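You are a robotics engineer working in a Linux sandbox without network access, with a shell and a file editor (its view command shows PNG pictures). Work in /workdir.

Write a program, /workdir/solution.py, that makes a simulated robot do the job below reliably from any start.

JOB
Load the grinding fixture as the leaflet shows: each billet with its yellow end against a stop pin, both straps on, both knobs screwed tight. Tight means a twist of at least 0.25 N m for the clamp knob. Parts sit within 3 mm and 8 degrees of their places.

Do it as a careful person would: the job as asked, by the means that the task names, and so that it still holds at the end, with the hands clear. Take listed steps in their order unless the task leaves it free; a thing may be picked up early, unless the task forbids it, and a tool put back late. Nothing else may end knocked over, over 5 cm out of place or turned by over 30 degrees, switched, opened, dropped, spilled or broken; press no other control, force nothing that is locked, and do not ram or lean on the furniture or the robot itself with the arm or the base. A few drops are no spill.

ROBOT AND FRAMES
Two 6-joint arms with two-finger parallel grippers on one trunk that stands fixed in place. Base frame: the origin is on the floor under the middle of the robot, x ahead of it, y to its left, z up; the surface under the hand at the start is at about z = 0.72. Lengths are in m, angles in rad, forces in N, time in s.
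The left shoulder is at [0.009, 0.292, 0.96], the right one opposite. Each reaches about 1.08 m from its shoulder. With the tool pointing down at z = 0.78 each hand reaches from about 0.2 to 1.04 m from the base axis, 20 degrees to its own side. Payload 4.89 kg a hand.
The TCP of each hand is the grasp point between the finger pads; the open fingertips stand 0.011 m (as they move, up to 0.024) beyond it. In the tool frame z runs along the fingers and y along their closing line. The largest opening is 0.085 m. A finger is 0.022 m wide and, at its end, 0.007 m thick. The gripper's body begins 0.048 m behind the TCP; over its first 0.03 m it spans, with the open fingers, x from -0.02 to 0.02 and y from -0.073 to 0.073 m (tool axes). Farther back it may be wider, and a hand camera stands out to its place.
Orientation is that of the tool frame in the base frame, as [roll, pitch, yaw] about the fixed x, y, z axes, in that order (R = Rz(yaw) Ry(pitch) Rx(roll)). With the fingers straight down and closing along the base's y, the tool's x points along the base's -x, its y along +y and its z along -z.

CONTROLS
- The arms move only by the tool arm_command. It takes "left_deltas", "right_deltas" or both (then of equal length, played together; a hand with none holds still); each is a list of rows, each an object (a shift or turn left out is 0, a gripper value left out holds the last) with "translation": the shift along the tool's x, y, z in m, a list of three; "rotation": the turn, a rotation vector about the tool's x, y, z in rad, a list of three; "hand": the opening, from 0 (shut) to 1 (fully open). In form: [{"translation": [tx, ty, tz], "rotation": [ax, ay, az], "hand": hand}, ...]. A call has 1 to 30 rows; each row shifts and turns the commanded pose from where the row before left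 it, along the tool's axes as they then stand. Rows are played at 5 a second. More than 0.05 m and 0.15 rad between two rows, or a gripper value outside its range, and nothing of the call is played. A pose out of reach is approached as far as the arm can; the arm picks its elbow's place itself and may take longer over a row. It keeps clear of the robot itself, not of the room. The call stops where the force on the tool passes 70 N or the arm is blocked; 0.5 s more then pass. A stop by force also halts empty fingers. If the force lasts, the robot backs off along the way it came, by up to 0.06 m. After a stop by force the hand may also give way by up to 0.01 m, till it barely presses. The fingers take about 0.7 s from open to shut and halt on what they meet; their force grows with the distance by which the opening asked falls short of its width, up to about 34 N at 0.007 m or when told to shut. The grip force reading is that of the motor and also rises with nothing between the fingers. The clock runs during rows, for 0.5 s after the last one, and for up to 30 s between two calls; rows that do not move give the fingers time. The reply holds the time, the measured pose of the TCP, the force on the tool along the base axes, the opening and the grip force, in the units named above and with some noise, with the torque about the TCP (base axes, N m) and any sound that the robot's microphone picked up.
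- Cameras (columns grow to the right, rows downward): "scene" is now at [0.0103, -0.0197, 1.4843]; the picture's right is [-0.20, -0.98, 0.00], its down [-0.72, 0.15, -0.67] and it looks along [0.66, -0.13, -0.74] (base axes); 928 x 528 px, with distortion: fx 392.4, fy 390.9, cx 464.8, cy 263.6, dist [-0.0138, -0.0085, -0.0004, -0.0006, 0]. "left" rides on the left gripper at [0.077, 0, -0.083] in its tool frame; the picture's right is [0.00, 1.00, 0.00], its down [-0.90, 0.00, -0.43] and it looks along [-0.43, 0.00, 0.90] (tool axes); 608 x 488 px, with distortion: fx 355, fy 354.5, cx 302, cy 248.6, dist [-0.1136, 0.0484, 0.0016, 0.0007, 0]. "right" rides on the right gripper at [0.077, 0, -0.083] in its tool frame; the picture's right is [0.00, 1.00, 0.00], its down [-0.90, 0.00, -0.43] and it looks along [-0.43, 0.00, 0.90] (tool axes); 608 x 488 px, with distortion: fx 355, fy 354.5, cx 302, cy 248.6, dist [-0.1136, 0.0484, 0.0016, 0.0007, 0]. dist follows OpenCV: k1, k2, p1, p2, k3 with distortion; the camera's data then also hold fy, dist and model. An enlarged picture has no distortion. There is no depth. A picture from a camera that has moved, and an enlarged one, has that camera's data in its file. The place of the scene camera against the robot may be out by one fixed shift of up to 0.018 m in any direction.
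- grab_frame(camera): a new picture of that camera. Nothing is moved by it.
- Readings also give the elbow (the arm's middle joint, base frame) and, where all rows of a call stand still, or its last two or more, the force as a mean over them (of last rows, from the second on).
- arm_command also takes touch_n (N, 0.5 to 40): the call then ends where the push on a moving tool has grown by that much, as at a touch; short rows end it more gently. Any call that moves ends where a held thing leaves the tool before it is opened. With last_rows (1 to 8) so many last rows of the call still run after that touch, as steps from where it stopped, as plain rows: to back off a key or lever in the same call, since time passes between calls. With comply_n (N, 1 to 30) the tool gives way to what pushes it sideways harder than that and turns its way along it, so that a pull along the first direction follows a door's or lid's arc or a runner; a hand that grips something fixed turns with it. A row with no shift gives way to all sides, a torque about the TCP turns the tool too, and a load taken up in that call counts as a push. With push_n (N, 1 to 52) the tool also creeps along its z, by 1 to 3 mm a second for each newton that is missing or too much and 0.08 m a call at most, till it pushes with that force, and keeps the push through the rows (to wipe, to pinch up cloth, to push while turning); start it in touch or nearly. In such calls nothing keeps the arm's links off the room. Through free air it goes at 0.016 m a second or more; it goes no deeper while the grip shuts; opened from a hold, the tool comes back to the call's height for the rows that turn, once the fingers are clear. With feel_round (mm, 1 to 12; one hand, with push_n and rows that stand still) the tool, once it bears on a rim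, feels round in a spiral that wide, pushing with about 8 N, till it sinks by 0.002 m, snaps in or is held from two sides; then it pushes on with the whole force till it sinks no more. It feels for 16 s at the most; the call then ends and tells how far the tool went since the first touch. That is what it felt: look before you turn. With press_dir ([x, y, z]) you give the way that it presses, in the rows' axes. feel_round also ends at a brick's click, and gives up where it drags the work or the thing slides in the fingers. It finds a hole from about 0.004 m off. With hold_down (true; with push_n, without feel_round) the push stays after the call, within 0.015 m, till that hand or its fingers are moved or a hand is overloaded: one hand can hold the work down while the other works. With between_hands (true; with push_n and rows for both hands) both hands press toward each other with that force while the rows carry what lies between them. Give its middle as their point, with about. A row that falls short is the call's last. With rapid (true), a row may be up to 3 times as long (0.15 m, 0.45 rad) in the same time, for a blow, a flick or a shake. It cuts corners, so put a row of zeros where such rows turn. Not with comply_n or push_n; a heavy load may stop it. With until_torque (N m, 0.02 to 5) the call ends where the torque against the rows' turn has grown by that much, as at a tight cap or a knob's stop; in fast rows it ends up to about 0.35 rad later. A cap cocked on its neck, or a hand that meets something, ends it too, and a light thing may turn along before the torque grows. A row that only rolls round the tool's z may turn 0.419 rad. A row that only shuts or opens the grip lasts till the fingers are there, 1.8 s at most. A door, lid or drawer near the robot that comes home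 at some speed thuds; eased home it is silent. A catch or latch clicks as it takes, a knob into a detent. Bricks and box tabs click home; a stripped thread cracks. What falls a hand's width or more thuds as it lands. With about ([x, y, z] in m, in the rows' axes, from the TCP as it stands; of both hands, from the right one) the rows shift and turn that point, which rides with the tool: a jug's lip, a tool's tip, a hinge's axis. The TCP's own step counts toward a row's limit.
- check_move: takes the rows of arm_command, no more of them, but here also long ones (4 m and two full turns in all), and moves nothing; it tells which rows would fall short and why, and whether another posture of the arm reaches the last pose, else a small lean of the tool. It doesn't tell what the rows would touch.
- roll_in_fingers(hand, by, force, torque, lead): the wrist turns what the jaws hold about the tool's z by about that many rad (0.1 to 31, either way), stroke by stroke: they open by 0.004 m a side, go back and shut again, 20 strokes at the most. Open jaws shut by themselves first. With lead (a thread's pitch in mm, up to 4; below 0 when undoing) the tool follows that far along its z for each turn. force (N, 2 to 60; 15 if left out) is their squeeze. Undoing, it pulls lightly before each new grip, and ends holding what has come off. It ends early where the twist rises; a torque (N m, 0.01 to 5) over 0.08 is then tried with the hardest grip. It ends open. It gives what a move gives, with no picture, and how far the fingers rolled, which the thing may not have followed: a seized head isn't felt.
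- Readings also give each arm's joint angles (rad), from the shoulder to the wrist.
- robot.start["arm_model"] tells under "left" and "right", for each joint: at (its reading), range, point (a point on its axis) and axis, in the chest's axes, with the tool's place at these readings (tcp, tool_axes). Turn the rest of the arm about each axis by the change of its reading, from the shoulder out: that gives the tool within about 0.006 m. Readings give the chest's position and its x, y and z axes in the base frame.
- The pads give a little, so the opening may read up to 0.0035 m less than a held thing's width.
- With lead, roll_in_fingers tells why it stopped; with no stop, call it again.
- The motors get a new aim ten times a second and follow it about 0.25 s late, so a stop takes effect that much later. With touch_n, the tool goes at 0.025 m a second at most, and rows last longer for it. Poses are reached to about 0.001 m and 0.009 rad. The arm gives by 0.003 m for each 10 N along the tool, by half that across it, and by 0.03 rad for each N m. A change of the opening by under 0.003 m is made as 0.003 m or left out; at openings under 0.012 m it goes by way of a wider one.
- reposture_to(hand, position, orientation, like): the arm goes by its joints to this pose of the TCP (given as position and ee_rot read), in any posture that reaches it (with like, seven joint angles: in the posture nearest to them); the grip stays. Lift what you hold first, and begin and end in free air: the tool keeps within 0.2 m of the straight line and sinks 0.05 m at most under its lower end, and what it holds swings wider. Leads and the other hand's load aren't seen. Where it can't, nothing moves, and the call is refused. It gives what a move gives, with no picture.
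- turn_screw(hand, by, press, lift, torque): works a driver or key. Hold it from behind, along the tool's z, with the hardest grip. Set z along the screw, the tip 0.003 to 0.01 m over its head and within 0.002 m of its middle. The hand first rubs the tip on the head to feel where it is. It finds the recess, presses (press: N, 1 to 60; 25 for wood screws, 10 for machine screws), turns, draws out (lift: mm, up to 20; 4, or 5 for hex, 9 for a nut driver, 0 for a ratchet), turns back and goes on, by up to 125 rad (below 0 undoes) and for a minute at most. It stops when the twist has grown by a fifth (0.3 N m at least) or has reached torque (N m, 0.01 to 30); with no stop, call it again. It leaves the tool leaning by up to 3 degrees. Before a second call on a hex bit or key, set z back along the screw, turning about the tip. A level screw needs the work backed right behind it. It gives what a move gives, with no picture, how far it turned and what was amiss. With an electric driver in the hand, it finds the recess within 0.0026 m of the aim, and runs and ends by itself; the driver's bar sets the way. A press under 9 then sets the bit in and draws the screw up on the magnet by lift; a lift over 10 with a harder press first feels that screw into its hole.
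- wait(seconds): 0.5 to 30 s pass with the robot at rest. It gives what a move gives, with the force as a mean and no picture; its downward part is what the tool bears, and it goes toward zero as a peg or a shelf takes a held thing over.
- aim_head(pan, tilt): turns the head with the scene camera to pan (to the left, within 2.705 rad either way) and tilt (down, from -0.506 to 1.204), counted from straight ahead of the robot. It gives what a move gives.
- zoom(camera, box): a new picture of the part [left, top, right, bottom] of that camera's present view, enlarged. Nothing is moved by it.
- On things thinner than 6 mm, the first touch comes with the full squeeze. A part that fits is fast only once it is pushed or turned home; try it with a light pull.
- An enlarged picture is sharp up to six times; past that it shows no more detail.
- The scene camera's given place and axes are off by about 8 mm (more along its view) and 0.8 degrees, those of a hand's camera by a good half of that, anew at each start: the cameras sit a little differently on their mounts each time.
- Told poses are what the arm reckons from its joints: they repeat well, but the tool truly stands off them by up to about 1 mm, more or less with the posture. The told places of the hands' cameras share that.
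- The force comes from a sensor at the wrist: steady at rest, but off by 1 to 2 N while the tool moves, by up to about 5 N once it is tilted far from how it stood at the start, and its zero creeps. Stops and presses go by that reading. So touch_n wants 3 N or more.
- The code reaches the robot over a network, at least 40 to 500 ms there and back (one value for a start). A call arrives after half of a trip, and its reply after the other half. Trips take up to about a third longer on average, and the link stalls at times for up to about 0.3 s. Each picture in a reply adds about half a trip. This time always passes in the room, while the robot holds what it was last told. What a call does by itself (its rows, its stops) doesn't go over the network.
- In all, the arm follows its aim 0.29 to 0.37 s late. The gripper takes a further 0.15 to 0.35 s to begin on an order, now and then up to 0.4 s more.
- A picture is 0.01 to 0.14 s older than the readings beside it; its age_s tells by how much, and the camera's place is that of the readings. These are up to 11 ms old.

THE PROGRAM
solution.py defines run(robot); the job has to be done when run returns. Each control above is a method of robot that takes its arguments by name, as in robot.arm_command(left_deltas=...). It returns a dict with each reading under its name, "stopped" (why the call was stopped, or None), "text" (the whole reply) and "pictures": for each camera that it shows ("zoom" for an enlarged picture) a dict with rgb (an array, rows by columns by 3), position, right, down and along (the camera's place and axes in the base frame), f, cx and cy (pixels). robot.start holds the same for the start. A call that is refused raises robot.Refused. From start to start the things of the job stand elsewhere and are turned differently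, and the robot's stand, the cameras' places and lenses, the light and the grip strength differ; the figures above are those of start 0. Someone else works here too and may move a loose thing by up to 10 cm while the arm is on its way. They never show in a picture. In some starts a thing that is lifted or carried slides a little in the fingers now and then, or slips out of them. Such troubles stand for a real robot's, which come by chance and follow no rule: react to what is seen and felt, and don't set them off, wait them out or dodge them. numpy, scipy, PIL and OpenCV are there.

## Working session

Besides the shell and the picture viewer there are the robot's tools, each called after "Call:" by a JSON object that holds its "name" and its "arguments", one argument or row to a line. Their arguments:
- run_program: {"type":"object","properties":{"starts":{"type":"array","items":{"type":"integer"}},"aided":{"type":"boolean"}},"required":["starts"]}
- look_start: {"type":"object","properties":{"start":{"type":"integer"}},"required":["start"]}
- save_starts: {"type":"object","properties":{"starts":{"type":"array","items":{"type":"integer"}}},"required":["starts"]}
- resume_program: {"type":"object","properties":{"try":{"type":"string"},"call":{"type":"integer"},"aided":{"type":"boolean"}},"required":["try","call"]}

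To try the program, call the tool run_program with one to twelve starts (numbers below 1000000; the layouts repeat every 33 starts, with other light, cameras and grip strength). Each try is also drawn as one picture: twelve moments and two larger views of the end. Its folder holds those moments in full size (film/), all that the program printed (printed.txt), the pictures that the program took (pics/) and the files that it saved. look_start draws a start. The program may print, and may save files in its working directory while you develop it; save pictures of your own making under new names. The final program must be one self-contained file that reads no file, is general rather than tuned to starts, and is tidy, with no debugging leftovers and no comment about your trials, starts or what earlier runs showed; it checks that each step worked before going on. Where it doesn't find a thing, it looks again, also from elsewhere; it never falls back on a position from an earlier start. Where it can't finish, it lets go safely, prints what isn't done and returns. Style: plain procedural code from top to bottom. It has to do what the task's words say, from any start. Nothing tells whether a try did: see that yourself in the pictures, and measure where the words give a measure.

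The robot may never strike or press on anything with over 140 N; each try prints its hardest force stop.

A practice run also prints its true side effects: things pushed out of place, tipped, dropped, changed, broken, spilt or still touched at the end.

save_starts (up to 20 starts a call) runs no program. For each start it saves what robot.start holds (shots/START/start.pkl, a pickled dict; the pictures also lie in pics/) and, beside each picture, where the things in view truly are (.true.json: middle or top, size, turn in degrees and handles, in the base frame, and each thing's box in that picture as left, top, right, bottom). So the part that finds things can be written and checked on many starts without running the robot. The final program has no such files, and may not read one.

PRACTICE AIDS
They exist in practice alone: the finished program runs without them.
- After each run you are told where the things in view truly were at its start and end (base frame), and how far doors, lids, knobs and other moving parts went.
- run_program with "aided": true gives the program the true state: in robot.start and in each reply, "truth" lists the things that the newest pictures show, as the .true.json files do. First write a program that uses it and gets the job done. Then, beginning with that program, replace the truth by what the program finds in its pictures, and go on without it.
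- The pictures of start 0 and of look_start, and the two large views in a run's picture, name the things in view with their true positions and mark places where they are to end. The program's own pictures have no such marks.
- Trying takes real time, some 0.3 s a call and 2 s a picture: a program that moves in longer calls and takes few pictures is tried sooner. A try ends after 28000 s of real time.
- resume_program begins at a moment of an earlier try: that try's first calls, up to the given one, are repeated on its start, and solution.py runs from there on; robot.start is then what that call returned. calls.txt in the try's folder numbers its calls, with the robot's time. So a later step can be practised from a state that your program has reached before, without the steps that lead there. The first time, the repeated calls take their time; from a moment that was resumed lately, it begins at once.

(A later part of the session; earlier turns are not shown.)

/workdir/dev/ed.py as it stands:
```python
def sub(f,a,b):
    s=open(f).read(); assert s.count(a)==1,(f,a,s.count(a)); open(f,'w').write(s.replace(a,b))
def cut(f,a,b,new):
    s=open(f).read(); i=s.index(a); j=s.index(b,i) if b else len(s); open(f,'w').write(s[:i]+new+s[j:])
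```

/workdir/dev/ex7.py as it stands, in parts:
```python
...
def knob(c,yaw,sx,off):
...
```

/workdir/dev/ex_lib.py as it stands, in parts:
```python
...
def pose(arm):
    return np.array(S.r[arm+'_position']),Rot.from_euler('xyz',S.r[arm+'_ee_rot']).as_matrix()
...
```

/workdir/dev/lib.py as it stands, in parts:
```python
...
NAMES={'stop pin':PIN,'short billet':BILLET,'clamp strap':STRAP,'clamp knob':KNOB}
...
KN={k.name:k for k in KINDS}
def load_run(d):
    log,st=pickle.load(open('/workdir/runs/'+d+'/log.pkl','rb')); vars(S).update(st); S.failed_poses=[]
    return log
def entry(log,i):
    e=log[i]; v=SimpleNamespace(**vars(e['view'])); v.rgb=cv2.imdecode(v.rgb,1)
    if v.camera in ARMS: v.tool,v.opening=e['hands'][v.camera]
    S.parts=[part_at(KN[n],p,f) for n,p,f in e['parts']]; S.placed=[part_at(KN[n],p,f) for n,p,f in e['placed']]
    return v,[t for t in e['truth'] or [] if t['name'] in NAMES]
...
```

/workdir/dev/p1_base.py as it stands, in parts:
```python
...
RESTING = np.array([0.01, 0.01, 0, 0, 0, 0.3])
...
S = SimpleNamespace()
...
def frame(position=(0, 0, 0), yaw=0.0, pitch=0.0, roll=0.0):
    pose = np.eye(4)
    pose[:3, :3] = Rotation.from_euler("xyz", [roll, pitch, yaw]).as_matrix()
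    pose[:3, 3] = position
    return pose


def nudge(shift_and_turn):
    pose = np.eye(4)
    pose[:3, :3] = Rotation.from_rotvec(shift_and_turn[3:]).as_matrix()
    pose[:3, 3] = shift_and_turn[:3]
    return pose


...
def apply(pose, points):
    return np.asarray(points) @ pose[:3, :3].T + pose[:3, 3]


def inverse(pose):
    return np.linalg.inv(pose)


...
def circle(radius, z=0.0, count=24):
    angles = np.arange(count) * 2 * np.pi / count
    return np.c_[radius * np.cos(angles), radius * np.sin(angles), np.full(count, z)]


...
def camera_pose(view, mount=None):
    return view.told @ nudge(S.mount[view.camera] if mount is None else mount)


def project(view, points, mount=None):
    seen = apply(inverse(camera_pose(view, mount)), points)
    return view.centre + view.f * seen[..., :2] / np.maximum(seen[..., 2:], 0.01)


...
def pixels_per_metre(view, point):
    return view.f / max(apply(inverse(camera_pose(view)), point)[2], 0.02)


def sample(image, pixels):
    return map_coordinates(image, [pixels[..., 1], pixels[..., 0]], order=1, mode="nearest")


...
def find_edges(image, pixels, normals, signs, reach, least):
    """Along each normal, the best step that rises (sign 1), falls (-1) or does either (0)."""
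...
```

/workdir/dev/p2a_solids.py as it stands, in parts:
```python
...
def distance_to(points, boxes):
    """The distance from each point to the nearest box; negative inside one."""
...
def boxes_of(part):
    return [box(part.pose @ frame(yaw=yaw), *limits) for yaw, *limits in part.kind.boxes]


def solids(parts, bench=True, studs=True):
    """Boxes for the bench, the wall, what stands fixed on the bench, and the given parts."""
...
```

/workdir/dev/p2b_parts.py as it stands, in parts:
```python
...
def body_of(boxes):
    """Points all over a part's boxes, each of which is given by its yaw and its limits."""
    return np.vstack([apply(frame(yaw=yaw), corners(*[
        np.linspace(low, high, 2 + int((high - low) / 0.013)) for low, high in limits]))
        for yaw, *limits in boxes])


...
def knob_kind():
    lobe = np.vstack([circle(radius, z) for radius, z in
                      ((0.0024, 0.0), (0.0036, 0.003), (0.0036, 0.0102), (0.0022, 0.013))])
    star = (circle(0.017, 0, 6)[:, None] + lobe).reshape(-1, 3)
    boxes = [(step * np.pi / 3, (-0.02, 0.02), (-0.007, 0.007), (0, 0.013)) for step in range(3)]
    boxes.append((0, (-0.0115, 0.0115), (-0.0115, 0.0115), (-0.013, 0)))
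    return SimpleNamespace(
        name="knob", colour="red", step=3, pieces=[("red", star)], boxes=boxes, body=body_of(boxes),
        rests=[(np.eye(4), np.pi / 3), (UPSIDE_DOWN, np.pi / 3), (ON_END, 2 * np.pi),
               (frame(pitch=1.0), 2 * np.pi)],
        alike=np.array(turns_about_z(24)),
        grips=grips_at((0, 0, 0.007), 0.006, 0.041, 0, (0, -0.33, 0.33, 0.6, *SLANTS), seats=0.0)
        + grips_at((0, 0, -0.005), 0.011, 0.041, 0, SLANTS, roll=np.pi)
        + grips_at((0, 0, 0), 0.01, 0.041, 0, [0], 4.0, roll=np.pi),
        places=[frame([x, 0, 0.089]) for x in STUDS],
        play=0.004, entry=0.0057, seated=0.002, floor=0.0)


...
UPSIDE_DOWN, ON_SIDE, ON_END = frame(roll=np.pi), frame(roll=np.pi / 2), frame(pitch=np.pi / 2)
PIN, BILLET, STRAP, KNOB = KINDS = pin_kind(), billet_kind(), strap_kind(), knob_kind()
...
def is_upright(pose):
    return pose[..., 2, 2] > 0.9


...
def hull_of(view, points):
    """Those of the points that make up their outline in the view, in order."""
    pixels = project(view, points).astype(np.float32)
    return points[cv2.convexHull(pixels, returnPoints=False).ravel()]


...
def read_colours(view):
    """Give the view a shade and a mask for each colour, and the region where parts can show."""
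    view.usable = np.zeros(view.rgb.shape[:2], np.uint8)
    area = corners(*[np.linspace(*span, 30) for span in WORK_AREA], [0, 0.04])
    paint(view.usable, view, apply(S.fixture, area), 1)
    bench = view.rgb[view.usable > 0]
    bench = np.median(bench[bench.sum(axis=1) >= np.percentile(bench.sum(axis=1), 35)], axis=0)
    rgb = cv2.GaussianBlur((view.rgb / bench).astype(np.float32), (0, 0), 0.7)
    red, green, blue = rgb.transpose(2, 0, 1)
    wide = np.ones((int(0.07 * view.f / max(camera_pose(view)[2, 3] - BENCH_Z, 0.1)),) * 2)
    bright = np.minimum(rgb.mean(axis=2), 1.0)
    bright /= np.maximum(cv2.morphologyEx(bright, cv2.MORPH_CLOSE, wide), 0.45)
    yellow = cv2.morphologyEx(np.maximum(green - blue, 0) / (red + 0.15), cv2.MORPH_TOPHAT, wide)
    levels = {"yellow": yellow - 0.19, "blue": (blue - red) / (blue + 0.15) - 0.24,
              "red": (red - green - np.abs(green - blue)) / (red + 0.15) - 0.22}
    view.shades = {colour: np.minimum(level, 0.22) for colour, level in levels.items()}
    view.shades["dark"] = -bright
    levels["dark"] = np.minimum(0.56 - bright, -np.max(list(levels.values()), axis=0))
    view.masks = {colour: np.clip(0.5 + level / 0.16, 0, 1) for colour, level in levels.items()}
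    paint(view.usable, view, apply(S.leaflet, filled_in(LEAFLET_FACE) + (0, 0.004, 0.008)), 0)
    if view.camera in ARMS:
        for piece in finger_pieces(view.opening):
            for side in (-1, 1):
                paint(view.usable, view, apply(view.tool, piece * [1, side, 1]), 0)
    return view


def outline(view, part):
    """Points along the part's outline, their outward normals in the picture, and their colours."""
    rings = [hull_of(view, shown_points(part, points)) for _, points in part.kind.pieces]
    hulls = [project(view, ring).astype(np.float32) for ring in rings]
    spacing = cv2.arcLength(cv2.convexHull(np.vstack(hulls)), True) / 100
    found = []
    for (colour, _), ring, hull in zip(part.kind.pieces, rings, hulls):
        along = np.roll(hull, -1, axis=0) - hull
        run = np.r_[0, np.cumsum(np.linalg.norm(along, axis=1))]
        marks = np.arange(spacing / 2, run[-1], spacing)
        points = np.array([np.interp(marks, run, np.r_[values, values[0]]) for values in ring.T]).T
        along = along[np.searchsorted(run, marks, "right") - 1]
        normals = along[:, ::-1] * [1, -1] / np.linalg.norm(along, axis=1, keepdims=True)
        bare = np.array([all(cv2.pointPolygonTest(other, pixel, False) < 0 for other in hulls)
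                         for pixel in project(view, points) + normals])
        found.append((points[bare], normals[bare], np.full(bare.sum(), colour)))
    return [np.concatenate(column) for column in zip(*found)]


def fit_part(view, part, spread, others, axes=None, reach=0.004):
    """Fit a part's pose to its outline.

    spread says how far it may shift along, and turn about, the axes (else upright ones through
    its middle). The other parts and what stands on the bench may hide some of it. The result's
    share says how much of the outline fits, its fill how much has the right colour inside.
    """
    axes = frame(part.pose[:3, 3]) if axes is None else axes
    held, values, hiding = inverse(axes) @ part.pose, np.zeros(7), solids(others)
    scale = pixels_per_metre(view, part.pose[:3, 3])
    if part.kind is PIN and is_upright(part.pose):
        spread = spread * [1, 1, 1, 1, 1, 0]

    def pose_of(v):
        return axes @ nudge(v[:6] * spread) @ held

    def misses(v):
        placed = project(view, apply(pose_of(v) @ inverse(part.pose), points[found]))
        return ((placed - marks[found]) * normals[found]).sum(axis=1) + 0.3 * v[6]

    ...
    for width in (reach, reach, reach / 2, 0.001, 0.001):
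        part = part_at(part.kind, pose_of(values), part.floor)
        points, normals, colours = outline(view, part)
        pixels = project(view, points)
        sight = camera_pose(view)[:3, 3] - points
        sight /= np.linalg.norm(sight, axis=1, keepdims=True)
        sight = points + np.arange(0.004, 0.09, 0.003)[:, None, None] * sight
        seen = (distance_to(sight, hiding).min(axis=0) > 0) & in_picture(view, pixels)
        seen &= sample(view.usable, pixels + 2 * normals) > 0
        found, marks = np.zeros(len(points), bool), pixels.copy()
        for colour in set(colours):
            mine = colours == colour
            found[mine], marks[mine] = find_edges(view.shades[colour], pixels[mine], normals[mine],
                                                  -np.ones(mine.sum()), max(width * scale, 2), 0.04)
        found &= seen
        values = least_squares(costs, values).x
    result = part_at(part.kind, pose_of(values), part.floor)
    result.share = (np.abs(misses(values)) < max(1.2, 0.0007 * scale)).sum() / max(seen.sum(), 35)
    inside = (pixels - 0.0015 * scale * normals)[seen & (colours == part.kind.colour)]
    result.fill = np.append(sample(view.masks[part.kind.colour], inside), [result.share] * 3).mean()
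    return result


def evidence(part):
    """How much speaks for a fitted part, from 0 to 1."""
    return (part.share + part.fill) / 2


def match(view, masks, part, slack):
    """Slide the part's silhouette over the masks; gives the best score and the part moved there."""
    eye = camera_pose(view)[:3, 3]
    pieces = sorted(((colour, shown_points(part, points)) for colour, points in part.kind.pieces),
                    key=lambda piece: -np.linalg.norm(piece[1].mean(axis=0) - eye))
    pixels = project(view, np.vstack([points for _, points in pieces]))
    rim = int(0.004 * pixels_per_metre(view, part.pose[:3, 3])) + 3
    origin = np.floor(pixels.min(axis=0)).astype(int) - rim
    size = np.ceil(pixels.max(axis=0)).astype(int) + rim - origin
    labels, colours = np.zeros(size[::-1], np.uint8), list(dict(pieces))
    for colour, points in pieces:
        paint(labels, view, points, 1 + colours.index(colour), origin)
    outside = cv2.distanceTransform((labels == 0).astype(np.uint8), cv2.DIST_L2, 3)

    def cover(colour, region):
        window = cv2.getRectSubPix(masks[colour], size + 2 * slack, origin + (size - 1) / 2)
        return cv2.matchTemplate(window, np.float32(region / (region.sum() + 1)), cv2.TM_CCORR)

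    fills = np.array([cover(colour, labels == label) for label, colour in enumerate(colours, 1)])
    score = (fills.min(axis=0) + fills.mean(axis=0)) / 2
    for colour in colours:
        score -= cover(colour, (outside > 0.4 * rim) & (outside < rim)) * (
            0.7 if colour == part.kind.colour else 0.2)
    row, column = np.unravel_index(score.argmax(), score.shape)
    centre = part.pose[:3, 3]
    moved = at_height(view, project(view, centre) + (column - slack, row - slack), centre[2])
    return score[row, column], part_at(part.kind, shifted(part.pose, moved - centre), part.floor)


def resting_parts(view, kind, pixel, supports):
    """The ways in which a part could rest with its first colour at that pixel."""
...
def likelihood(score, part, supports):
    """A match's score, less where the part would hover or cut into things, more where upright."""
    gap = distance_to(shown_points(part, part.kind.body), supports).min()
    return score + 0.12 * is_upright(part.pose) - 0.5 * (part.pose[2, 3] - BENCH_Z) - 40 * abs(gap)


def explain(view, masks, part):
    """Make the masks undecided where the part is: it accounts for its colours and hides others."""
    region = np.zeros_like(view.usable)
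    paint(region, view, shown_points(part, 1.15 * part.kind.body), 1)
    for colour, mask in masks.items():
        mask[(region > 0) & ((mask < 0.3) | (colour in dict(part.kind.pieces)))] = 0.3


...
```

View /workdir/dev/a.png

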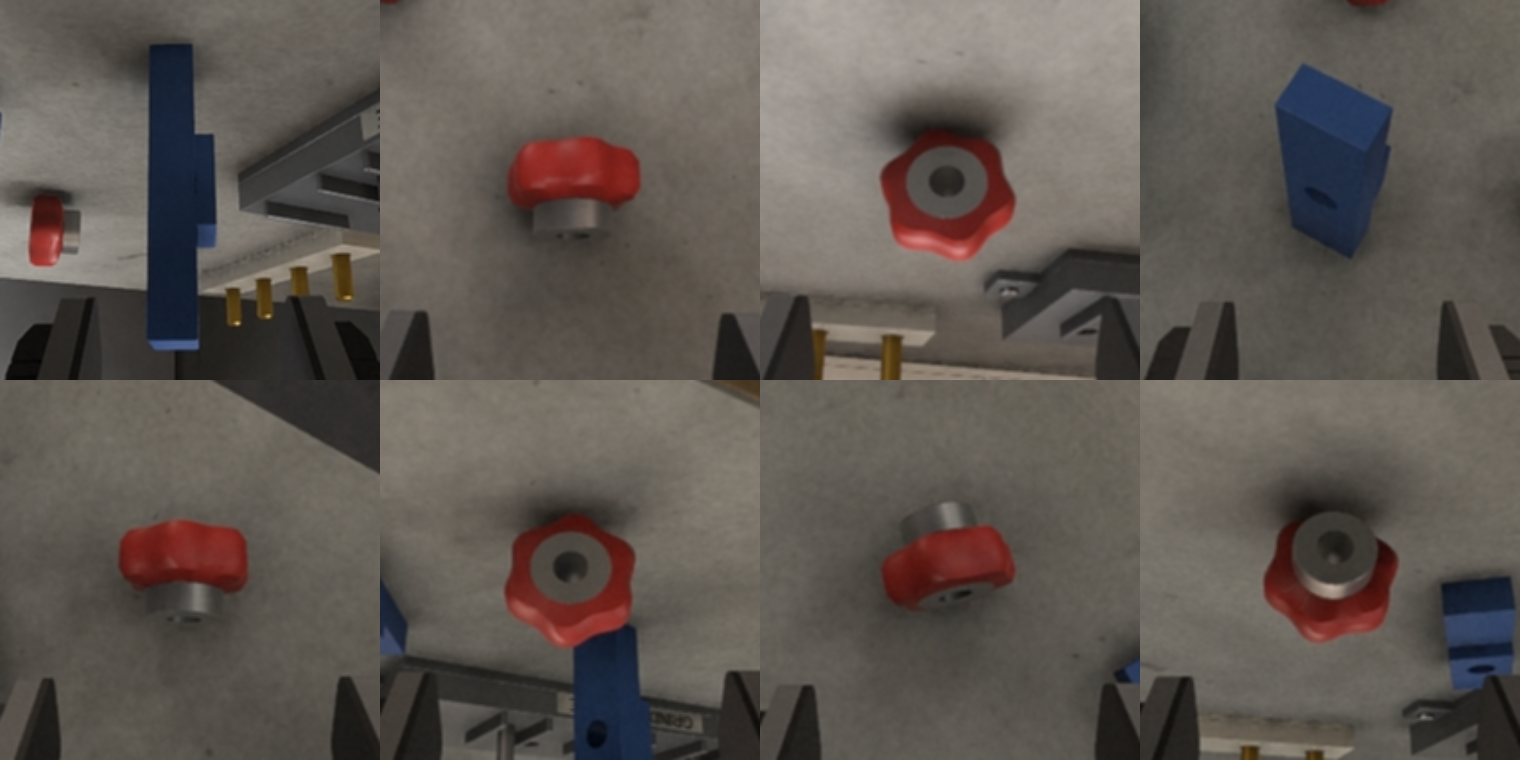

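```bash
cd /workdir/dev; cat ed.py; cat t_find.py; cat t_place.py; nproc; ls /workdir/runs | tr '\n' ' '
```

```text
def sub(f,a,b):
    s=open(f).read(); assert s.count(a)==1,(f,a,s.count(a)); open(f,'w').write(s.replace(a,b))
def cut(f,a,b,new):
    s=open(f).read(); i=s.index(a); j=s.index(b,i) if b else len(s); open(f,'w').write(s[:i]+new+s[j:])
from lib import *
import collections
stat=collections.defaultdict(list); extra=[]
for run in sys.argv[1:]:
    log=load_run(run); idx=[i for i,e in enumerate(log) if e['ctx']=='survey'][1::2]
    idx=idx[::2][:9]+[i for i,e in enumerate(log) if e['ctx']=='search'][:4]
    for i in idx:
        v,tr=entry(log,i); n=len(S.placed); kind=KINDS[0 if n<4 else 1 if n<8 else 2 if n<10 else 3]
        read_colours(v); ps=find_parts(v,S.placed,KINDS[kind.step:])
        for t in tr:
            k=NAMES[t['name']]
            if k.step<kind.step: continue
            c=np.array(t['centre']); infix=abs(fx(c)[0])<0.14 and -0.04<fx(c)[1]<0.07
            m=[p for p in ps if p.kind is k and np.linalg.norm(p.pose[:3,3]-c)<0.012]
            ps=[p for p in ps if not any(p is q for q in m[:1])]
            if v.camera!='scene' and not (in_picture(v,project(v,c),50) and sample(v.usable,project(v,c)[None])[0]): continue
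            stat[k.name,bool(infix),v.camera!='scene'].append((m[0].score,evidence(m[0]),np.linalg.norm(m[0].pose[:3,3]-c)*1000) if m else (np.nan,)*3)
        extra+=[(run,i,v.camera,p.kind.name,fx(p.pose[:3,3]).round(3),'%.2f %.2f %.2f'%(p.score,p.share,p.fill)) for p in ps]
for k in sorted(stat):
    a=np.array(stat[k]); ok=a[~np.isnan(a[:,0])]; print(k,len(a),'missed',len(a)-len(ok),*( [ok.min(0).round(2),ok.max(0).round(2)] if len(ok) else []))
for e in extra:
  if not (e[3]=='stop pin' and abs(e[4][0])<0.14 and 0<e[4][1]<0.07): print('EXTRA',*e)
from lib import *
import collections
res=collections.defaultdict(list)
runs=sys.argv[1:] or ['013_start%d'%s for s in (0,2,4,9,12,19)]
for run in runs:
    log=load_run(run); idx=[i for i,e in enumerate(log) if e['ctx']=='survey'][::2]
    idx+=[i for i,e in enumerate(log) if e['ctx']=='search'][:6]
    seenstates=set()
    for i in idx:
        v,tr=entry(log,i); n=len(S.placed); kind=KINDS[0 if n<4 else 1 if n<8 else 2 if n<10 else 3]
        offs=[]
        for place,home in enumerate(kind.places):
            home=S.fixture@home
            d=[np.linalg.norm((np.array(t['centre'])-home[:3,3])*[1,1,.3]) for t in tr if NAMES[t['name']] is kind]
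            offs.append(min(d+[1]))
        key=(kind.name,tuple(o<0.006 for o in offs),v.camera,i if v.camera!='scene' else 0)
        if key in seenstates: continue
        seenstates.add(key)
        read_colours(v)
        for place,home in enumerate(kind.places):
            home=S.fixture@home
            if not in_picture(v,project(v,home[:3,3]),30): continue
            slack = int(0.008 * pixels_per_metre(v, home[:3, 3]))
            score, m = match(v, v.masks, part_at(kind, home, kind.floor), slack)
            others = S.placed + [part_at(kind, S.fixture @ pose) for pose in kind.places if pose is not kind.places[place]]
            if kind in (PIN,KNOB): p=fit_part(v, part_at(kind, home, kind.floor), ON_AXIS, others, reach=0.008)
            else: p=max((fit_part(v,part_at(kind,home@frame([0,y,0])),RESTING,others) for y in (0,-0.007,-0.014)),key=evidence)
            off=(inverse(home)@p.pose)[:3,3]
            res[kind.name,v.camera!='scene',offs[place]<0.006].append((p.share,p.fill,evidence(p),*(off*1000),int(run[9:]),i,place))
for k in sorted(res):
    a=np.array(res[k]); print(k,len(a)); print('   min',a.min(0)[:6].round(2)); print('   max',a.max(0)[:6].round(2))
    w=a[np.argsort(a[:,2]*(1 if k[2] else -1))[:3]]; print(w.round(2))
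2
002_start0 003_start0 004_start0 005_start0 006_start0 007_start0 008_start0 009_start0 010_start1 010_start15 010_start19 010_start2 010_start6 010_start9 011_start12 011_start13 011_start15 011_start19 011_start2 011_start4 011_start9 012_start0 012_start12 012_start19 012_start2 012_start4 012_start9 013_start0 013_start12 013_start19 013_start2 013_start4 013_start9 014_start0 014_start1 014_start10 014_start11 014_start13 014_start2 014_start3 014_start4 014_start5 014_start6 014_start7 014_start8 015_start12 015_start14 015_start15 015_start16 015_start17 015_start18 015_start19 015_start38 015_start41 015_start5 015_start8 015_start9 016_start5 017_start5 018_start5 019_start5 020_start10 020_start7 021_start10 021_start7 
```

```bash
cd /workdir/dev; cp -r /workdir/dev /workdir/dev_bak021; python - <<'EOF'
from ed import *
f='p2b_parts.py'
sub(f,'''               (frame(pitch=1.0), 2 * np.pi)],''','''               (ON_END @ frame(yaw=np.pi / 6), 2 * np.pi)],''')
sub(f,'''def evidence(part):
    """How much speaks for a fitted part, from 0 to 1."""
    return (part.share + part.fill) / 2
''','''def evidence(part):
    """How much speaks for a fitted part, from 0 to 1."""
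    return (part.share + part.fill) / 2


def core_share(view, knob):
    """How much of the rims of a knob's steel core shows; this tells its top from its bottom."""
    green = np.log(cv2.GaussianBlur(view.rgb[:, :, 1].astype(np.float32), (0, 0), 0.7) + 25)
    star = project(view, hull_of(view, apply(knob.pose, KNOB.pieces[0][1]))).astype(np.float32)
    facing = np.sign(apply(inverse(knob.pose), camera_pose(view)[:3, 3])[2])
    reach, found = max(0.0012 * pixels_per_metre(view, knob.pose[:3, 3]), 2), []
    for side in (-1, 1):
        pixels = project(view, apply(knob.pose, circle(0.0118, 0.013 * side, 40)))
        along = np.roll(pixels, 1, axis=0) - np.roll(pixels, -1, axis=0)
        normals = along[:, ::-1] * [1, -1] / np.linalg.norm(along, axis=1, keepdims=True)
        edges, _ = find_edges(green, pixels, normals, np.zeros(40), reach, 0.08)
        found += [edge for edge, pixel in zip(edges, pixels)
                  if side == facing or cv2.pointPolygonTest(star, pixel, False) < 0]
    return np.mean(found)
''')
EOF
cat > t_rest.py <<'EOF'
from lib import *
def cands(view,kind,centre,others):
    masks = {colour: np.where(view.usable, mask, np.float32(0.3)) for colour, mask in view.masks.items()}
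    for part in others: explain(view, masks, part)
    blobs=(masks[kind.colour]>0.5).astype(np.uint8)
    count, labels, stats, centres = cv2.connectedComponentsWithStats(blobs)
    px=project(view,centre); label=1+np.argmin(np.linalg.norm(centres[1:]-px,axis=1)+1e3*(stats[1:,4]<100))
    supports = solids(others, studs=False)
    matches = [match(view, masks, part, int(stats[label, 2:4].max() / 3) + 3) for part in resting_parts(view, kind, centres[label], supports)]
    matches.sort(key=lambda item: -likelihood(*item, supports))
    rests={}
    for s,p in matches: rests.setdefault(tuple(np.round(p.pose[2,:3],1)+0),[]).append((s,p))
    out=[]
    for key,g in rests.items():
        for s,p in g[:3]:
            f=fit_part(view,p,RESTING,others); out.append((key,s,f))
    return out
if __name__=='__main__':
  for run,idx in (('021_start7',(31,39,43,44,49,30,47)),('021_start10',(29,44,45,49,50))):
    log=load_run(run)
    for i in idx:
        v,tr=entry(log,i); e=log[i]; read_colours(v)
        if v.camera=='scene': todo=[(NAMES[t['name']],np.array(t['centre'])) for t in tr if t['tilt']>20]
        else: todo=[(KN[e['extra'][0]],e['extra'][1][:3,3])]
        for k,c in todo:
            t=min([t for t in tr if NAMES[t['name']] is k] or [None],key=lambda t:t and np.linalg.norm(t['centre']-c))
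            print(run,i,v.camera,k.name,t and (t['yaw'],t['tilt'],t['centre']))
            others=[p for p in S.parts if v.camera!='scene' and np.linalg.norm(p.pose[:3,3]-c)>1e-6]
            t0=time.time(); cs=cands(v,k,c,others)
            for key,s,f in sorted(cs,key=lambda c:-evidence(c[2]))[:6]:
                print('    ',np.array(key),'sc %.2f sh %.2f fill %.2f'%(s,f.share,f.fill),'core %.2f'%core_share(v,f) if k is KNOB else '',f.pose[:3,3],'z-axis',f.pose[:3,2].round(2))
            print('   %.1fs'%(time.time()-t0))
EOF
python t_rest.py
```

```text
021_start7 31 right knob (-126.0, 0, [0.623, -0.162, 0.733])
     [0. 0. 1.] sc 0.61 sh 1.00 fill 1.00 core 1.00 [ 0.6245 -0.1616  0.733 ] z-axis [0. 0. 1.]
     [0. 0. 1.] sc 0.64 sh 0.98 fill 1.00 core 1.00 [ 0.6245 -0.1616  0.733 ] z-axis [0. 0. 1.]
     [0. 0. 1.] sc 0.63 sh 0.98 fill 1.00 core 1.00 [ 0.6245 -0.1616  0.733 ] z-axis [0. 0. 1.]
     [ 0.  0. -1.] sc 0.55 sh 0.41 fill 0.98 core 0.30 [ 0.6198 -0.1625  0.733 ] z-axis [ 0. -0. -1.]
     [ 0.  0. -1.] sc 0.58 sh 0.40 fill 0.98 core 0.33 [ 0.6198 -0.1623  0.733 ] z-axis [ 0. -0. -1.]
     [ 0.  0. -1.] sc 0.60 sh 0.39 fill 0.98 core 0.33 [ 0.6198 -0.1625  0.733 ] z-axis [ 0. -0. -1.]
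   1.0s
021_start7 39 left strap (30.0, 90, [0.631, 0.0, 0.767])
     [-1.  0.  0.] sc 0.91 sh 1.00 fill 1.00  [ 0.6316 -0.0024  0.767 ] z-axis [-0.87 -0.5   0.  ]
     [-1.  0.  0.] sc 0.81 sh 1.00 fill 1.00  [ 0.6316 -0.0024  0.767 ] z-axis [-0.87 -0.5   0.  ]
     [-1.  0.  0.] sc 0.76 sh 1.00 fill 1.00  [ 0.6316 -0.0024  0.767 ] z-axis [-0.87 -0.5   0.  ]
     [0. 0. 1.] sc 0.71 sh 0.55 fill 0.98  [ 0.6763 -0.08    0.73  ] z-axis [0. 0. 1.]
     [ 0.  0. -1.] sc 0.70 sh 0.44 fill 0.98  [ 0.6828 -0.0905  0.73  ] z-axis [ 0.  0. -1.]
     [0. 0. 1.] sc 0.64 sh 0.28 fill 0.98  [ 0.7065 -0.1473  0.73  ] z-axis [0. 0. 1.]
   0.8s
021_start7 43 right knob (-75.0, 90, [0.632, -0.149, 0.74])
     [-0.9  0.5  0. ] sc 0.87 sh 0.68 fill 0.78 core 0.26 [ 0.6219 -0.1511  0.7408] z-axis [0.96 0.29 0.  ]
     [-0.9  0.5  0. ] sc 0.87 sh 0.67 fill 0.78 core 0.33 [ 0.6342 -0.1473  0.7408] z-axis [-0.96 -0.29  0.  ]
     [-0.9  0.5  0. ] sc 0.86 sh 0.64 fill 0.78 core 0.30 [ 0.6343 -0.1474  0.7408] z-axis [-0.96 -0.28  0.  ]
     [-1.  0.  0.] sc 0.87 sh 0.58 fill 0.78 core 0.25 [ 0.6212 -0.1494  0.74  ] z-axis [0.98 0.18 0.  ]
     [-1.  0.  0.] sc 0.87 sh 0.58 fill 0.78 core 0.20 [ 0.6339 -0.1472  0.74  ] z-axis [-0.98 -0.18  0.  ]
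     [-1.  0.  0.] sc 0.87 sh 0.57 fill 0.78 core 0.26 [ 0.6212 -0.1494  0.74  ] z-axis [0.98 0.18 0.  ]
   1.0s
021_start7 44 right knob (-75.0, 90, [0.632, -0.149, 0.74])
     [-0.9  0.5  0. ] sc 0.60 sh 0.64 fill 0.95 core 0.25 [ 0.6197 -0.1478  0.7408] z-axis [ 0.98 -0.22  0.  ]
     [-0.9  0.5  0. ] sc 0.60 sh 0.63 fill 0.96 core 0.30 [ 0.6196 -0.1479  0.7408] z-axis [ 0.98 -0.2   0.  ]
     [-0.9  0.5  0. ] sc 0.60 sh 0.63 fill 0.96 core 0.30 [ 0.6196 -0.1479  0.7408] z-axis [ 0.98 -0.2   0.  ]
     [-1.  0.  0.] sc 0.59 sh 0.60 fill 0.95 core 0.50 [ 0.6215 -0.1526  0.74  ] z-axis [0.86 0.51 0.  ]
     [-1.  0.  0.] sc 0.60 sh 0.57 fill 0.94 core 0.50 [ 0.6215 -0.1527  0.74  ] z-axis [0.86 0.52 0.  ]
     [-1.  0.  0.] sc 0.59 sh 0.55 fill 0.94 core 0.59 [ 0.6327 -0.1462  0.74  ] z-axis [-0.85 -0.52  0.  ]
   1.1s
021_start7 49 right knob (-75.0, 90, [0.632, -0.149, 0.74])
     [-0.9  0.5  0. ] sc 0.60 sh 0.62 fill 0.95 core 0.30 [ 0.6197 -0.1479  0.7408] z-axis [ 0.98 -0.21  0.  ]
     [-0.9  0.5  0. ] sc 0.60 sh 0.62 fill 0.95 core 0.30 [ 0.6197 -0.1479  0.7408] z-axis [ 0.98 -0.21  0.  ]
     [-0.9  0.5  0. ] sc 0.60 sh 0.59 fill 0.95 core 0.33 [ 0.6198 -0.1478  0.7408] z-axis [ 0.97 -0.22  0.  ]
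     [-1.  0.  0.] sc 0.59 sh 0.56 fill 0.96 core 0.42 [ 0.6221 -0.153   0.74  ] z-axis [0.86 0.51 0.  ]
     [-1.  0.  0.] sc 0.59 sh 0.59 fill 0.90 core 0.40 [ 0.6209 -0.1526  0.74  ] z-axis [0.84 0.54 0.  ]
     [-1.  0.  0.] sc 0.59 sh 0.54 fill 0.94 core 0.50 [ 0.6331 -0.1464  0.74  ] z-axis [-0.85 -0.52  0.  ]
   1.1s
021_start7 30 scene knob (-90.0, 90, [0.563, -0.241, 0.741])
     [-0.9  0.5  0. ] sc 0.66 sh 0.79 fill 0.76 core 0.88 [ 0.5621 -0.2393  0.7408] z-axis [ 1.   -0.06  0.  ]
     [-0.9  0.5  0. ] sc 0.66 sh 0.78 fill 0.76 core 0.49 [ 0.5749 -0.24    0.7408] z-axis [-1.    0.06  0.  ]
     [-0.9  0.5  0. ] sc 0.66 sh 0.78 fill 0.75 core 0.49 [ 0.5749 -0.2402  0.7408] z-axis [-1.    0.08  0.  ]
     [ 0.  0. -1.] sc 0.61 sh 0.70 fill 0.70 core 0.68 [ 0.5785 -0.244   0.733 ] z-axis [ 0. -0. -1.]
     [ 0.  0. -1.] sc 0.61 sh 0.70 fill 0.70 core 0.72 [ 0.5785 -0.244   0.733 ] z-axis [ 0. -0. -1.]
     [ 0.  0. -1.] sc 0.61 sh 0.65 fill 0.68 core 0.68 [ 0.5788 -0.2439  0.733 ] z-axis [ 0. -0. -1.]
   0.8s
021_start7 47 scene strap (-31.0, 90, [0.598, 0.031, 0.733])
     [0. 1. 0.] sc 0.94 sh 0.99 fill 0.97  [0.5995 0.0329 0.733 ] z-axis [-0.51 -0.86  0.  ]
     [0. 1. 0.] sc 0.73 sh 0.99 fill 0.97  [0.5995 0.0329 0.733 ] z-axis [-0.51 -0.86  0.  ]
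     [0. 1. 0.] sc 0.87 sh 0.74 fill 0.81  [0.5965 0.0278 0.733 ] z-axis [0.51 0.86 0.  ]
     [0. 0. 1.] sc 0.79 sh 0.50 fill 0.54  [0.5963 0.035  0.73  ] z-axis [0. 0. 1.]
     [ 0.  0. -1.] sc 0.77 sh 0.51 fill 0.52  [0.5995 0.0328 0.73  ] z-axis [ 0.  0. -1.]
     [0. 0. 1.] sc 0.76 sh 0.44 fill 0.56  [0.602  0.0304 0.73  ] z-axis [0. 0. 1.]
   0.8s
021_start7 47 scene knob (-75.0, 90, [0.632, -0.149, 0.74])
     [-0.9  0.5  0. ] sc 0.72 sh 0.92 fill 0.95 core 0.90 [ 0.6202 -0.15    0.7408] z-axis [0.98 0.2  0.  ]
     [-1.  0.  0.] sc 0.72 sh 0.91 fill 0.92 core 0.97 [ 0.6335 -0.1473  0.74  ] z-axis [-0.97 -0.24  0.  ]
     [-1.  0.  0.] sc 0.71 sh 0.90 fill 0.91 core 0.90 [ 0.6208 -0.1502  0.74  ] z-axis [0.98 0.19 0.  ]
     [-0.9  0.5  0. ] sc 0.72 sh 0.86 fill 0.94 core 0.97 [ 0.6326 -0.1472  0.7408] z-axis [-0.98 -0.2   0.  ]
     [-1.  0.  0.] sc 0.72 sh 0.87 fill 0.91 core 0.90 [ 0.6211 -0.1503  0.74  ] z-axis [0.97 0.24 0.  ]
     [-0.9  0.5  0. ] sc 0.72 sh 0.84 fill 0.93 core 0.98 [ 0.6325 -0.1472  0.7408] z-axis [-0.99 -0.17  0.  ]
   1.0s
021_start7 47 scene knob (-90.0, 90, [0.563, -0.241, 0.741])
     [-0.9  0.5  0. ] sc 0.66 sh 0.79 fill 0.76 core 0.88 [ 0.5621 -0.2393  0.7408] z-axis [ 1.   -0.05  0.  ]
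     [-0.9  0.5  0. ] sc 0.65 sh 0.79 fill 0.76 core 0.90 [ 0.5621 -0.2392  0.7408] z-axis [ 1.   -0.06  0.  ]
     [-0.9  0.5  0. ] sc 0.66 sh 0.79 fill 0.76 core 0.51 [ 0.5749 -0.24    0.7408] z-axis [-1.    0.06  0.  ]
     [ 0.  0. -1.] sc 0.61 sh 0.67 fill 0.69 core 0.72 [ 0.5785 -0.244   0.733 ] z-axis [ 0. -0. -1.]
     [ 0.  0. -1.] sc 0.61 sh 0.67 fill 0.69 core 0.70 [ 0.5785 -0.244   0.733 ] z-axis [ 0. -0. -1.]
     [ 0.  0. -1.] sc 0.62 sh 0.67 fill 0.68 core 0.70 [ 0.5787 -0.2439  0.733 ] z-axis [ 0. -0. -1.]
   0.8s
021_start10 29 left strap (165.0, 90, [0.609, 0.069, 0.767])
     [-1.  0.  0.] sc 0.92 sh 1.00 fill 0.99  [0.6089 0.0691 0.767 ] z-axis [ 0.97 -0.26  0.  ]
     [-1.  0.  0.] sc 0.92 sh 1.00 fill 0.99  [0.6089 0.0691 0.767 ] z-axis [ 0.97 -0.26  0.  ]
     [-1.  0.  0.] sc 0.92 sh 1.00 fill 0.99  [0.6089 0.0691 0.767 ] z-axis [ 0.96 -0.26  0.  ]
     [ 0.  0. -1.] sc 0.57 sh 0.31 fill 0.61  [0.5772 0.0521 0.73  ] z-axis [ 0. -0. -1.]
     [ 0.  0. -1.] sc 0.59 sh 0.29 fill 0.58  [0.5885 0.0569 0.73  ] z-axis [ 0. -0. -1.]
     [0. 0. 1.] sc 0.58 sh 0.32 fill 0.52  [0.5918 0.0583 0.73  ] z-axis [0. 0. 1.]
   1.0s
021_start10 44 left knob None
     [-0.9  0.5  0. ] sc 0.87 sh 0.62 fill 0.79 core 0.30 [0.6005 0.1581 0.7408] z-axis [-0.95  0.3   0.  ]
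     [-1.  0.  0.] sc 0.89 sh 0.59 fill 0.82 core 0.29 [0.5879 0.1618 0.74  ] z-axis [ 0.97 -0.23  0.  ]
     [-0.9  0.5  0. ] sc 0.87 sh 0.60 fill 0.79 core 0.33 [0.5879 0.1619 0.7408] z-axis [ 0.96 -0.27  0.  ]
     [-1.  0.  0.] sc 0.89 sh 0.58 fill 0.81 core 0.23 [0.6003 0.158  0.74  ] z-axis [-0.98  0.2   0.  ]
     [-1.  0.  0.] sc 0.89 sh 0.57 fill 0.82 core 0.28 [0.6006 0.1591 0.74  ] z-axis [-0.97  0.24  0.  ]
     [-0.9  0.5  0. ] sc 0.86 sh 0.59 fill 0.80 core 0.30 [0.6003 0.1585 0.7408] z-axis [-0.97  0.26  0.  ]
   1.3s
021_start10 45 left knob None
     [-1.  0.  0.] sc 0.59 sh 0.62 fill 0.99 core 0.53 [0.5913 0.1623 0.74  ] z-axis [ 0.94 -0.34  0.  ]
     [-1.  0.  0.] sc 0.59 sh 0.61 fill 0.99 core 0.85 [0.6027 0.1579 0.74  ] z-axis [-0.92  0.4   0.  ]
     [-1.  0.  0.] sc 0.59 sh 0.61 fill 0.99 core 0.47 [0.5912 0.1625 0.74  ] z-axis [ 0.93 -0.37  0.  ]
     [-0.9  0.5  0. ] sc 0.54 sh 0.39 fill 0.83 core 0.62 [0.5896 0.1618 0.7408] z-axis [1.   0.01 0.  ]
     [-0.9  0.5  0. ] sc 0.54 sh 0.39 fill 0.83 core 0.62 [0.5896 0.1618 0.7408] z-axis [1.   0.01 0.  ]
     [-0.9  0.5  0. ] sc 0.53 sh 0.37 fill 0.84 core 0.90 [0.6025 0.1619 0.7408] z-axis [-1.   -0.01  0.  ]
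   1.1s
021_start10 49 left knob None
     [-0.9  0.5  0. ] sc 0.86 sh 0.69 fill 0.78 core 0.31 [0.4958 0.0549 0.7408] z-axis [ 0.86 -0.51  0.  ]
     [-0.9  0.5  0. ] sc 0.83 sh 0.68 fill 0.78 core 0.00 [0.5069 0.0482 0.7408] z-axis [-0.85  0.53  0.  ]
     [-0.9  0.5  0. ] sc 0.86 sh 0.67 fill 0.78 core 0.00 [0.5069 0.0482 0.7408] z-axis [-0.85  0.52  0.  ]
     [-1.  0.  0.] sc 0.86 sh 0.60 fill 0.77 core 0.00 [0.5063 0.0478 0.74  ] z-axis [-0.9   0.43  0.  ]
     [-1.  0.  0.] sc 0.83 sh 0.58 fill 0.77 core 0.00 [0.5062 0.0476 0.74  ] z-axis [-0.9   0.43  0.  ]
     [-1.  0.  0.] sc 0.87 sh 0.57 fill 0.78 core 0.36 [0.4945 0.0533 0.74  ] z-axis [ 0.9  -0.44  0.  ]
   1.2s
021_start10 50 left knob None
     [-1.  0.  0.] sc 0.50 sh 0.45 fill 0.69 core 0.42 [0.4973 0.0554 0.74  ] z-axis [ 0.7  -0.72  0.  ]
     [-1.  0.  0.] sc 0.50 sh 0.45 fill 0.69 core 0.38 [0.4972 0.0553 0.74  ] z-axis [ 0.71 -0.71  0.  ]
     [-0.9  0.5  0. ] sc 0.50 sh 0.43 fill 0.71 core 0.50 [0.5078 0.0507 0.7408] z-axis [-0.97  0.24  0.  ]
     [-0.9  0.5  0. ] sc 0.50 sh 0.45 fill 0.69 core 0.47 [0.4955 0.054  0.7408] z-axis [ 0.97 -0.25  0.  ]
     [-0.9  0.5  0. ] sc 0.50 sh 0.45 fill 0.68 core 0.59 [0.508  0.0505 0.7408] z-axis [-0.96  0.3   0.  ]
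     [-1.  0.  0.] sc 0.51 sh 0.42 fill 0.70 core 0.72 [0.5063 0.0462 0.74  ] z-axis [-0.71  0.71  0.  ]
   1.1s
```

```bash
cd /workdir/dev; python - <<'EOF'
from ed import *
f='p2b_parts.py'
cut(f,'def core_share','def match(','')
sub(f,'''        name="knob", colour="red", step=3, pieces=[("red", star)], boxes=boxes, body=body_of(boxes),
''','''        name="knob", colour="red", step=3, boxes=boxes, body=body_of(boxes),
        pieces=[("red", star), ("steel", hub), ("steel", circle(0.012, 0.013))],
''')
sub(f,'''    boxes = [(step * np.pi / 3,''','''    hub = np.vstack([circle(0.0118, z) for z in (-0.013, 0)])
    boxes = [(step * np.pi / 3,''')
sub(f,'''    view.shades["dark"] = -bright
''','''    view.shades.update(dark=-bright, steel=0.6 * np.log(green + 0.2))
''')
sub(f,'''    view.masks = {''','''    levels["steel"] = -levels["red"]
    view.masks = {''')
sub(f,'''    found = []
    for (colour, _), ring, hull in zip(part.kind.pieces, rings, hulls):''','''    painted = [hull for (colour, _), hull in zip(part.kind.pieces, hulls) if colour != "steel"]
    found = []
    for (colour, _), ring, hull in zip(part.kind.pieces, rings, hulls):''')
sub(f,'''        bare = np.array([all(cv2.pointPolygonTest(other, pixel, False) < 0 for other in hulls)
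                         for pixel in project(view, points) + normals])
''','''        bare = np.array([all(cv2.pointPolygonTest(other, pixel, False) < 0 for other in painted)
                         for pixel in project(view, points) + normals]) | (colour == "steel")
''')
sub(f,'''    held, values, hiding = inverse(axes) @ part.pose, np.zeros(7), solids(others)''','''    held, values, hiding = inverse(axes) @ part.pose, np.zeros(8), solids(others)''')
sub(f,'''        return axes @ nudge(v[:6] * spread) @ held
''','''        return axes @ nudge(v[:6] * spread) @ held @ frame(yaw=spin * v[7])
''')
sub(f,'''    if part.kind is PIN and is_upright(part.pose):
''','''    spin = 0.3 if part.kind is KNOB else 0.0
    if part.kind is PIN and is_upright(part.pose):
''')
sub(f,'''        seen &= sample(view.usable''','''        seen &= distance_to(sight, boxes_of(part)).min(axis=0) > -0.0025
        seen &= sample(view.usable''')
sub(f,'''            found[mine], marks[mine] = find_edges(view.shades[colour], pixels[mine], normals[mine],
                                                  -np.ones(mine.sum()), max(width * scale, 2), 0.04)
''','''            signs = np.full(mine.sum(), 0 if colour == "steel" else -1)
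            found[mine], marks[mine] = find_edges(view.shades[colour], pixels[mine], normals[mine],
                                                  signs, max(width * scale, 2), 0.04)
''')
EOF
sed -i "s/,'core %.2f'%core_share(v,f) if k is KNOB else ''//; s/\[:6\]:/[:5]:/; s/(31,39,43,44,49,30,47)/(31,43,44,30,47)/; s/(29,44,45,49,50)/(44,45,49,50)/" t_rest.py; python t_rest.py
```

```text
021_start7 31 right knob (-126.0, 0, [0.623, -0.162, 0.733])
     [0. 0. 1.] sc 0.71 sh 0.95 fill 1.00 [ 0.6243 -0.1616  0.733 ] z-axis [0. 0. 1.]
     [0. 0. 1.] sc 0.71 sh 0.95 fill 1.00 [ 0.6243 -0.1616  0.733 ] z-axis [0. 0. 1.]
     [0. 0. 1.] sc 0.70 sh 0.95 fill 1.00 [ 0.6243 -0.1616  0.733 ] z-axis [0. 0. 1.]
     [ 0.  0. -1.] sc 0.62 sh 0.47 fill 0.98 [ 0.6202 -0.1622  0.733 ] z-axis [ 0. -0. -1.]
     [ 0.  0. -1.] sc 0.60 sh 0.44 fill 0.98 [ 0.6203 -0.1625  0.733 ] z-axis [ 0. -0. -1.]
   1.6s
021_start7 43 right knob (-75.0, 90, [0.632, -0.149, 0.74])
     [-1.  0.  0.] sc 0.71 sh 0.58 fill 0.98 [ 0.634  -0.1482  0.74  ] z-axis [-0.97 -0.23  0.  ]
     [-1.  0.  0.] sc 0.66 sh 0.58 fill 0.98 [ 0.634  -0.1482  0.74  ] z-axis [-0.98 -0.22  0.  ]
     [-0.9  0.5  0. ] sc 0.70 sh 0.58 fill 0.97 [ 0.6343 -0.1482  0.7408] z-axis [-0.97 -0.22  0.  ]
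     [-0.9  0.5  0. ] sc 0.66 sh 0.57 fill 0.98 [ 0.6343 -0.1481  0.7408] z-axis [-0.97 -0.24  0.  ]
     [-0.9  0.5  0. ] sc 0.70 sh 0.55 fill 0.97 [ 0.6344 -0.1481  0.7408] z-axis [-0.97 -0.23  0.  ]
   1.8s
021_start7 44 right knob (-75.0, 90, [0.632, -0.149, 0.74])
     [-1.  0.  0.] sc 0.70 sh 0.92 fill 1.00 [ 0.6328 -0.1482  0.74  ] z-axis [-0.97 -0.24  0.  ]
     [-0.9  0.5  0. ] sc 0.70 sh 0.92 fill 1.00 [ 0.6314 -0.1487  0.7408] z-axis [-0.97 -0.23  0.  ]
     [-1.  0.  0.] sc 0.72 sh 0.91 fill 1.00 [ 0.6328 -0.1483  0.74  ] z-axis [-0.97 -0.24  0.  ]
     [-1.  0.  0.] sc 0.72 sh 0.91 fill 1.00 [ 0.6328 -0.1483  0.74  ] z-axis [-0.97 -0.24  0.  ]
     [-0.9  0.5  0. ] sc 0.72 sh 0.91 fill 1.00 [ 0.6314 -0.1487  0.7408] z-axis [-0.97 -0.23  0.  ]
   2.0s
021_start7 30 scene knob (-90.0, 90, [0.563, -0.241, 0.741])
     [-0.9  0.5  0. ] sc 0.72 sh 0.79 fill 0.96 [ 0.5624 -0.2395  0.7408] z-axis [ 1.   -0.01  0.  ]
     [-0.9  0.5  0. ] sc 0.73 sh 0.77 fill 0.96 [ 0.5624 -0.2395  0.7408] z-axis [ 1.   -0.02  0.  ]
     [-0.9  0.5  0. ] sc 0.73 sh 0.77 fill 0.96 [ 0.5624 -0.2395  0.7408] z-axis [ 1.   -0.02  0.  ]
     [-1.  0.  0.] sc 0.71 sh 0.77 fill 0.91 [ 0.563  -0.2398  0.74  ] z-axis [ 1.   -0.02  0.  ]
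     [-1.  0.  0.] sc 0.71 sh 0.77 fill 0.91 [ 0.563  -0.2398  0.74  ] z-axis [ 1.   -0.02  0.  ]
   1.6s
021_start7 47 scene strap (-31.0, 90, [0.598, 0.031, 0.733])
     [0. 1. 0.] sc 0.94 sh 0.99 fill 0.97 [0.5995 0.0329 0.733 ] z-axis [-0.51 -0.86  0.  ]
     [0. 1. 0.] sc 0.73 sh 0.99 fill 0.97 [0.5995 0.0329 0.733 ] z-axis [-0.51 -0.86  0.  ]
     [0. 1. 0.] sc 0.87 sh 0.74 fill 0.81 [0.5965 0.0278 0.733 ] z-axis [0.51 0.86 0.  ]
     [0. 0. 1.] sc 0.79 sh 0.50 fill 0.54 [0.5963 0.035  0.73  ] z-axis [0. 0. 1.]
     [ 0.  0. -1.] sc 0.77 sh 0.51 fill 0.52 [0.5995 0.0328 0.73  ] z-axis [ 0.  0. -1.]
   1.0s
021_start7 47 scene knob (-75.0, 90, [0.632, -0.149, 0.74])
     [-0.9  0.5  0. ] sc 0.66 sh 0.94 fill 0.98 [ 0.632  -0.1476  0.7408] z-axis [-0.97 -0.25  0.  ]
     [-0.9  0.5  0. ] sc 0.68 sh 0.94 fill 0.98 [ 0.632  -0.1475  0.7408] z-axis [-0.97 -0.25  0.  ]
     [-1.  0.  0.] sc 0.67 sh 0.92 fill 0.98 [ 0.6327 -0.1478  0.74  ] z-axis [-0.97 -0.25  0.  ]
     [-1.  0.  0.] sc 0.64 sh 0.89 fill 1.00 [ 0.6211 -0.1508  0.74  ] z-axis [0.96 0.26 0.  ]
     [-0.9  0.5  0. ] sc 0.64 sh 0.88 fill 0.99 [ 0.6202 -0.1506  0.7408] z-axis [0.97 0.26 0.  ]
   1.3s
021_start7 47 scene knob (-90.0, 90, [0.563, -0.241, 0.741])
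     [-0.9  0.5  0. ] sc 0.72 sh 0.79 fill 0.96 [ 0.5623 -0.2395  0.7408] z-axis [ 1.   -0.01  0.  ]
     [-0.9  0.5  0. ] sc 0.73 sh 0.78 fill 0.96 [ 0.5623 -0.2395  0.7408] z-axis [ 1.   -0.02  0.  ]
     [-0.9  0.5  0. ] sc 0.73 sh 0.78 fill 0.96 [ 0.5623 -0.2395  0.7408] z-axis [ 1.   -0.02  0.  ]
     [-1.  0.  0.] sc 0.70 sh 0.76 fill 0.91 [ 0.563  -0.2399  0.74  ] z-axis [ 1.   -0.01  0.  ]
     [-1.  0.  0.] sc 0.71 sh 0.76 fill 0.91 [ 0.563  -0.2399  0.74  ] z-axis [ 1.   -0.02  0.  ]
   1.6s
021_start10 44 left knob None
     [-0.9  0.5  0. ] sc 0.69 sh 0.61 fill 0.98 [0.6008 0.1588 0.7408] z-axis [-0.97  0.25  0.  ]
     [-1.  0.  0.] sc 0.67 sh 0.61 fill 0.98 [0.6005 0.1592 0.74  ] z-axis [-0.97  0.26  0.  ]
     [-1.  0.  0.] sc 0.71 sh 0.60 fill 0.98 [0.6005 0.1592 0.74  ] z-axis [-0.96  0.26  0.  ]
     [-1.  0.  0.] sc 0.70 sh 0.59 fill 0.98 [0.6005 0.1592 0.74  ] z-axis [-0.96  0.27  0.  ]
     [-0.9  0.5  0. ] sc 0.69 sh 0.56 fill 0.97 [0.6003 0.1588 0.7408] z-axis [-0.97  0.24  0.  ]
   2.0s
021_start10 45 left knob None
     [-1.  0.  0.] sc 0.69 sh 0.76 fill 0.99 [0.6027 0.1585 0.74  ] z-axis [-0.96  0.27  0.  ]
     [-0.9  0.5  0. ] sc 0.67 sh 0.75 fill 0.99 [0.6013 0.159  0.7408] z-axis [-0.97  0.25  0.  ]
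     [-0.9  0.5  0. ] sc 0.64 sh 0.75 fill 0.99 [0.6015 0.1593 0.7408] z-axis [-0.97  0.23  0.  ]
     [-0.9  0.5  0. ] sc 0.66 sh 0.75 fill 0.99 [0.6013 0.159  0.7408] z-axis [-0.97  0.26  0.  ]
     [-1.  0.  0.] sc 0.72 sh 0.75 fill 0.99 [0.6027 0.1587 0.74  ] z-axis [-0.97  0.25  0.  ]
   1.8s
021_start10 49 left knob None
     [-0.9  0.5  0. ] sc 0.74 sh 0.57 fill 0.98 [0.5071 0.0484 0.7408] z-axis [-0.87  0.5   0.  ]
     [-0.9  0.5  0. ] sc 0.71 sh 0.56 fill 0.98 [0.5071 0.0484 0.7408] z-axis [-0.86  0.51  0.  ]
     [-1.  0.  0.] sc 0.72 sh 0.57 fill 0.96 [0.507  0.0489 0.74  ] z-axis [-0.86  0.51  0.  ]
     [-0.9  0.5  0. ] sc 0.70 sh 0.54 fill 0.97 [0.5071 0.0484 0.7408] z-axis [-0.87  0.49  0.  ]
     [-1.  0.  0.] sc 0.75 sh 0.52 fill 0.95 [0.5071 0.049  0.74  ] z-axis [-0.86  0.52  0.  ]
   1.8s
021_start10 50 left knob None
     [-1.  0.  0.] sc 0.70 sh 0.79 fill 0.76 [0.4978 0.0541 0.74  ] z-axis [ 0.86 -0.51  0.  ]
     [-1.  0.  0.] sc 0.72 sh 0.78 fill 0.76 [0.4978 0.054  0.74  ] z-axis [ 0.86 -0.51  0.  ]
     [-0.9  0.5  0. ] sc 0.73 sh 0.76 fill 0.77 [0.4967 0.0546 0.7408] z-axis [ 0.87 -0.5   0.  ]
     [-0.9  0.5  0. ] sc 0.67 sh 0.76 fill 0.77 [0.4967 0.0546 0.7408] z-axis [ 0.87 -0.5   0.  ]
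     [-1.  0.  0.] sc 0.66 sh 0.77 fill 0.76 [0.498 0.054 0.74 ] z-axis [ 0.87 -0.5   0.  ]
   1.7s
```

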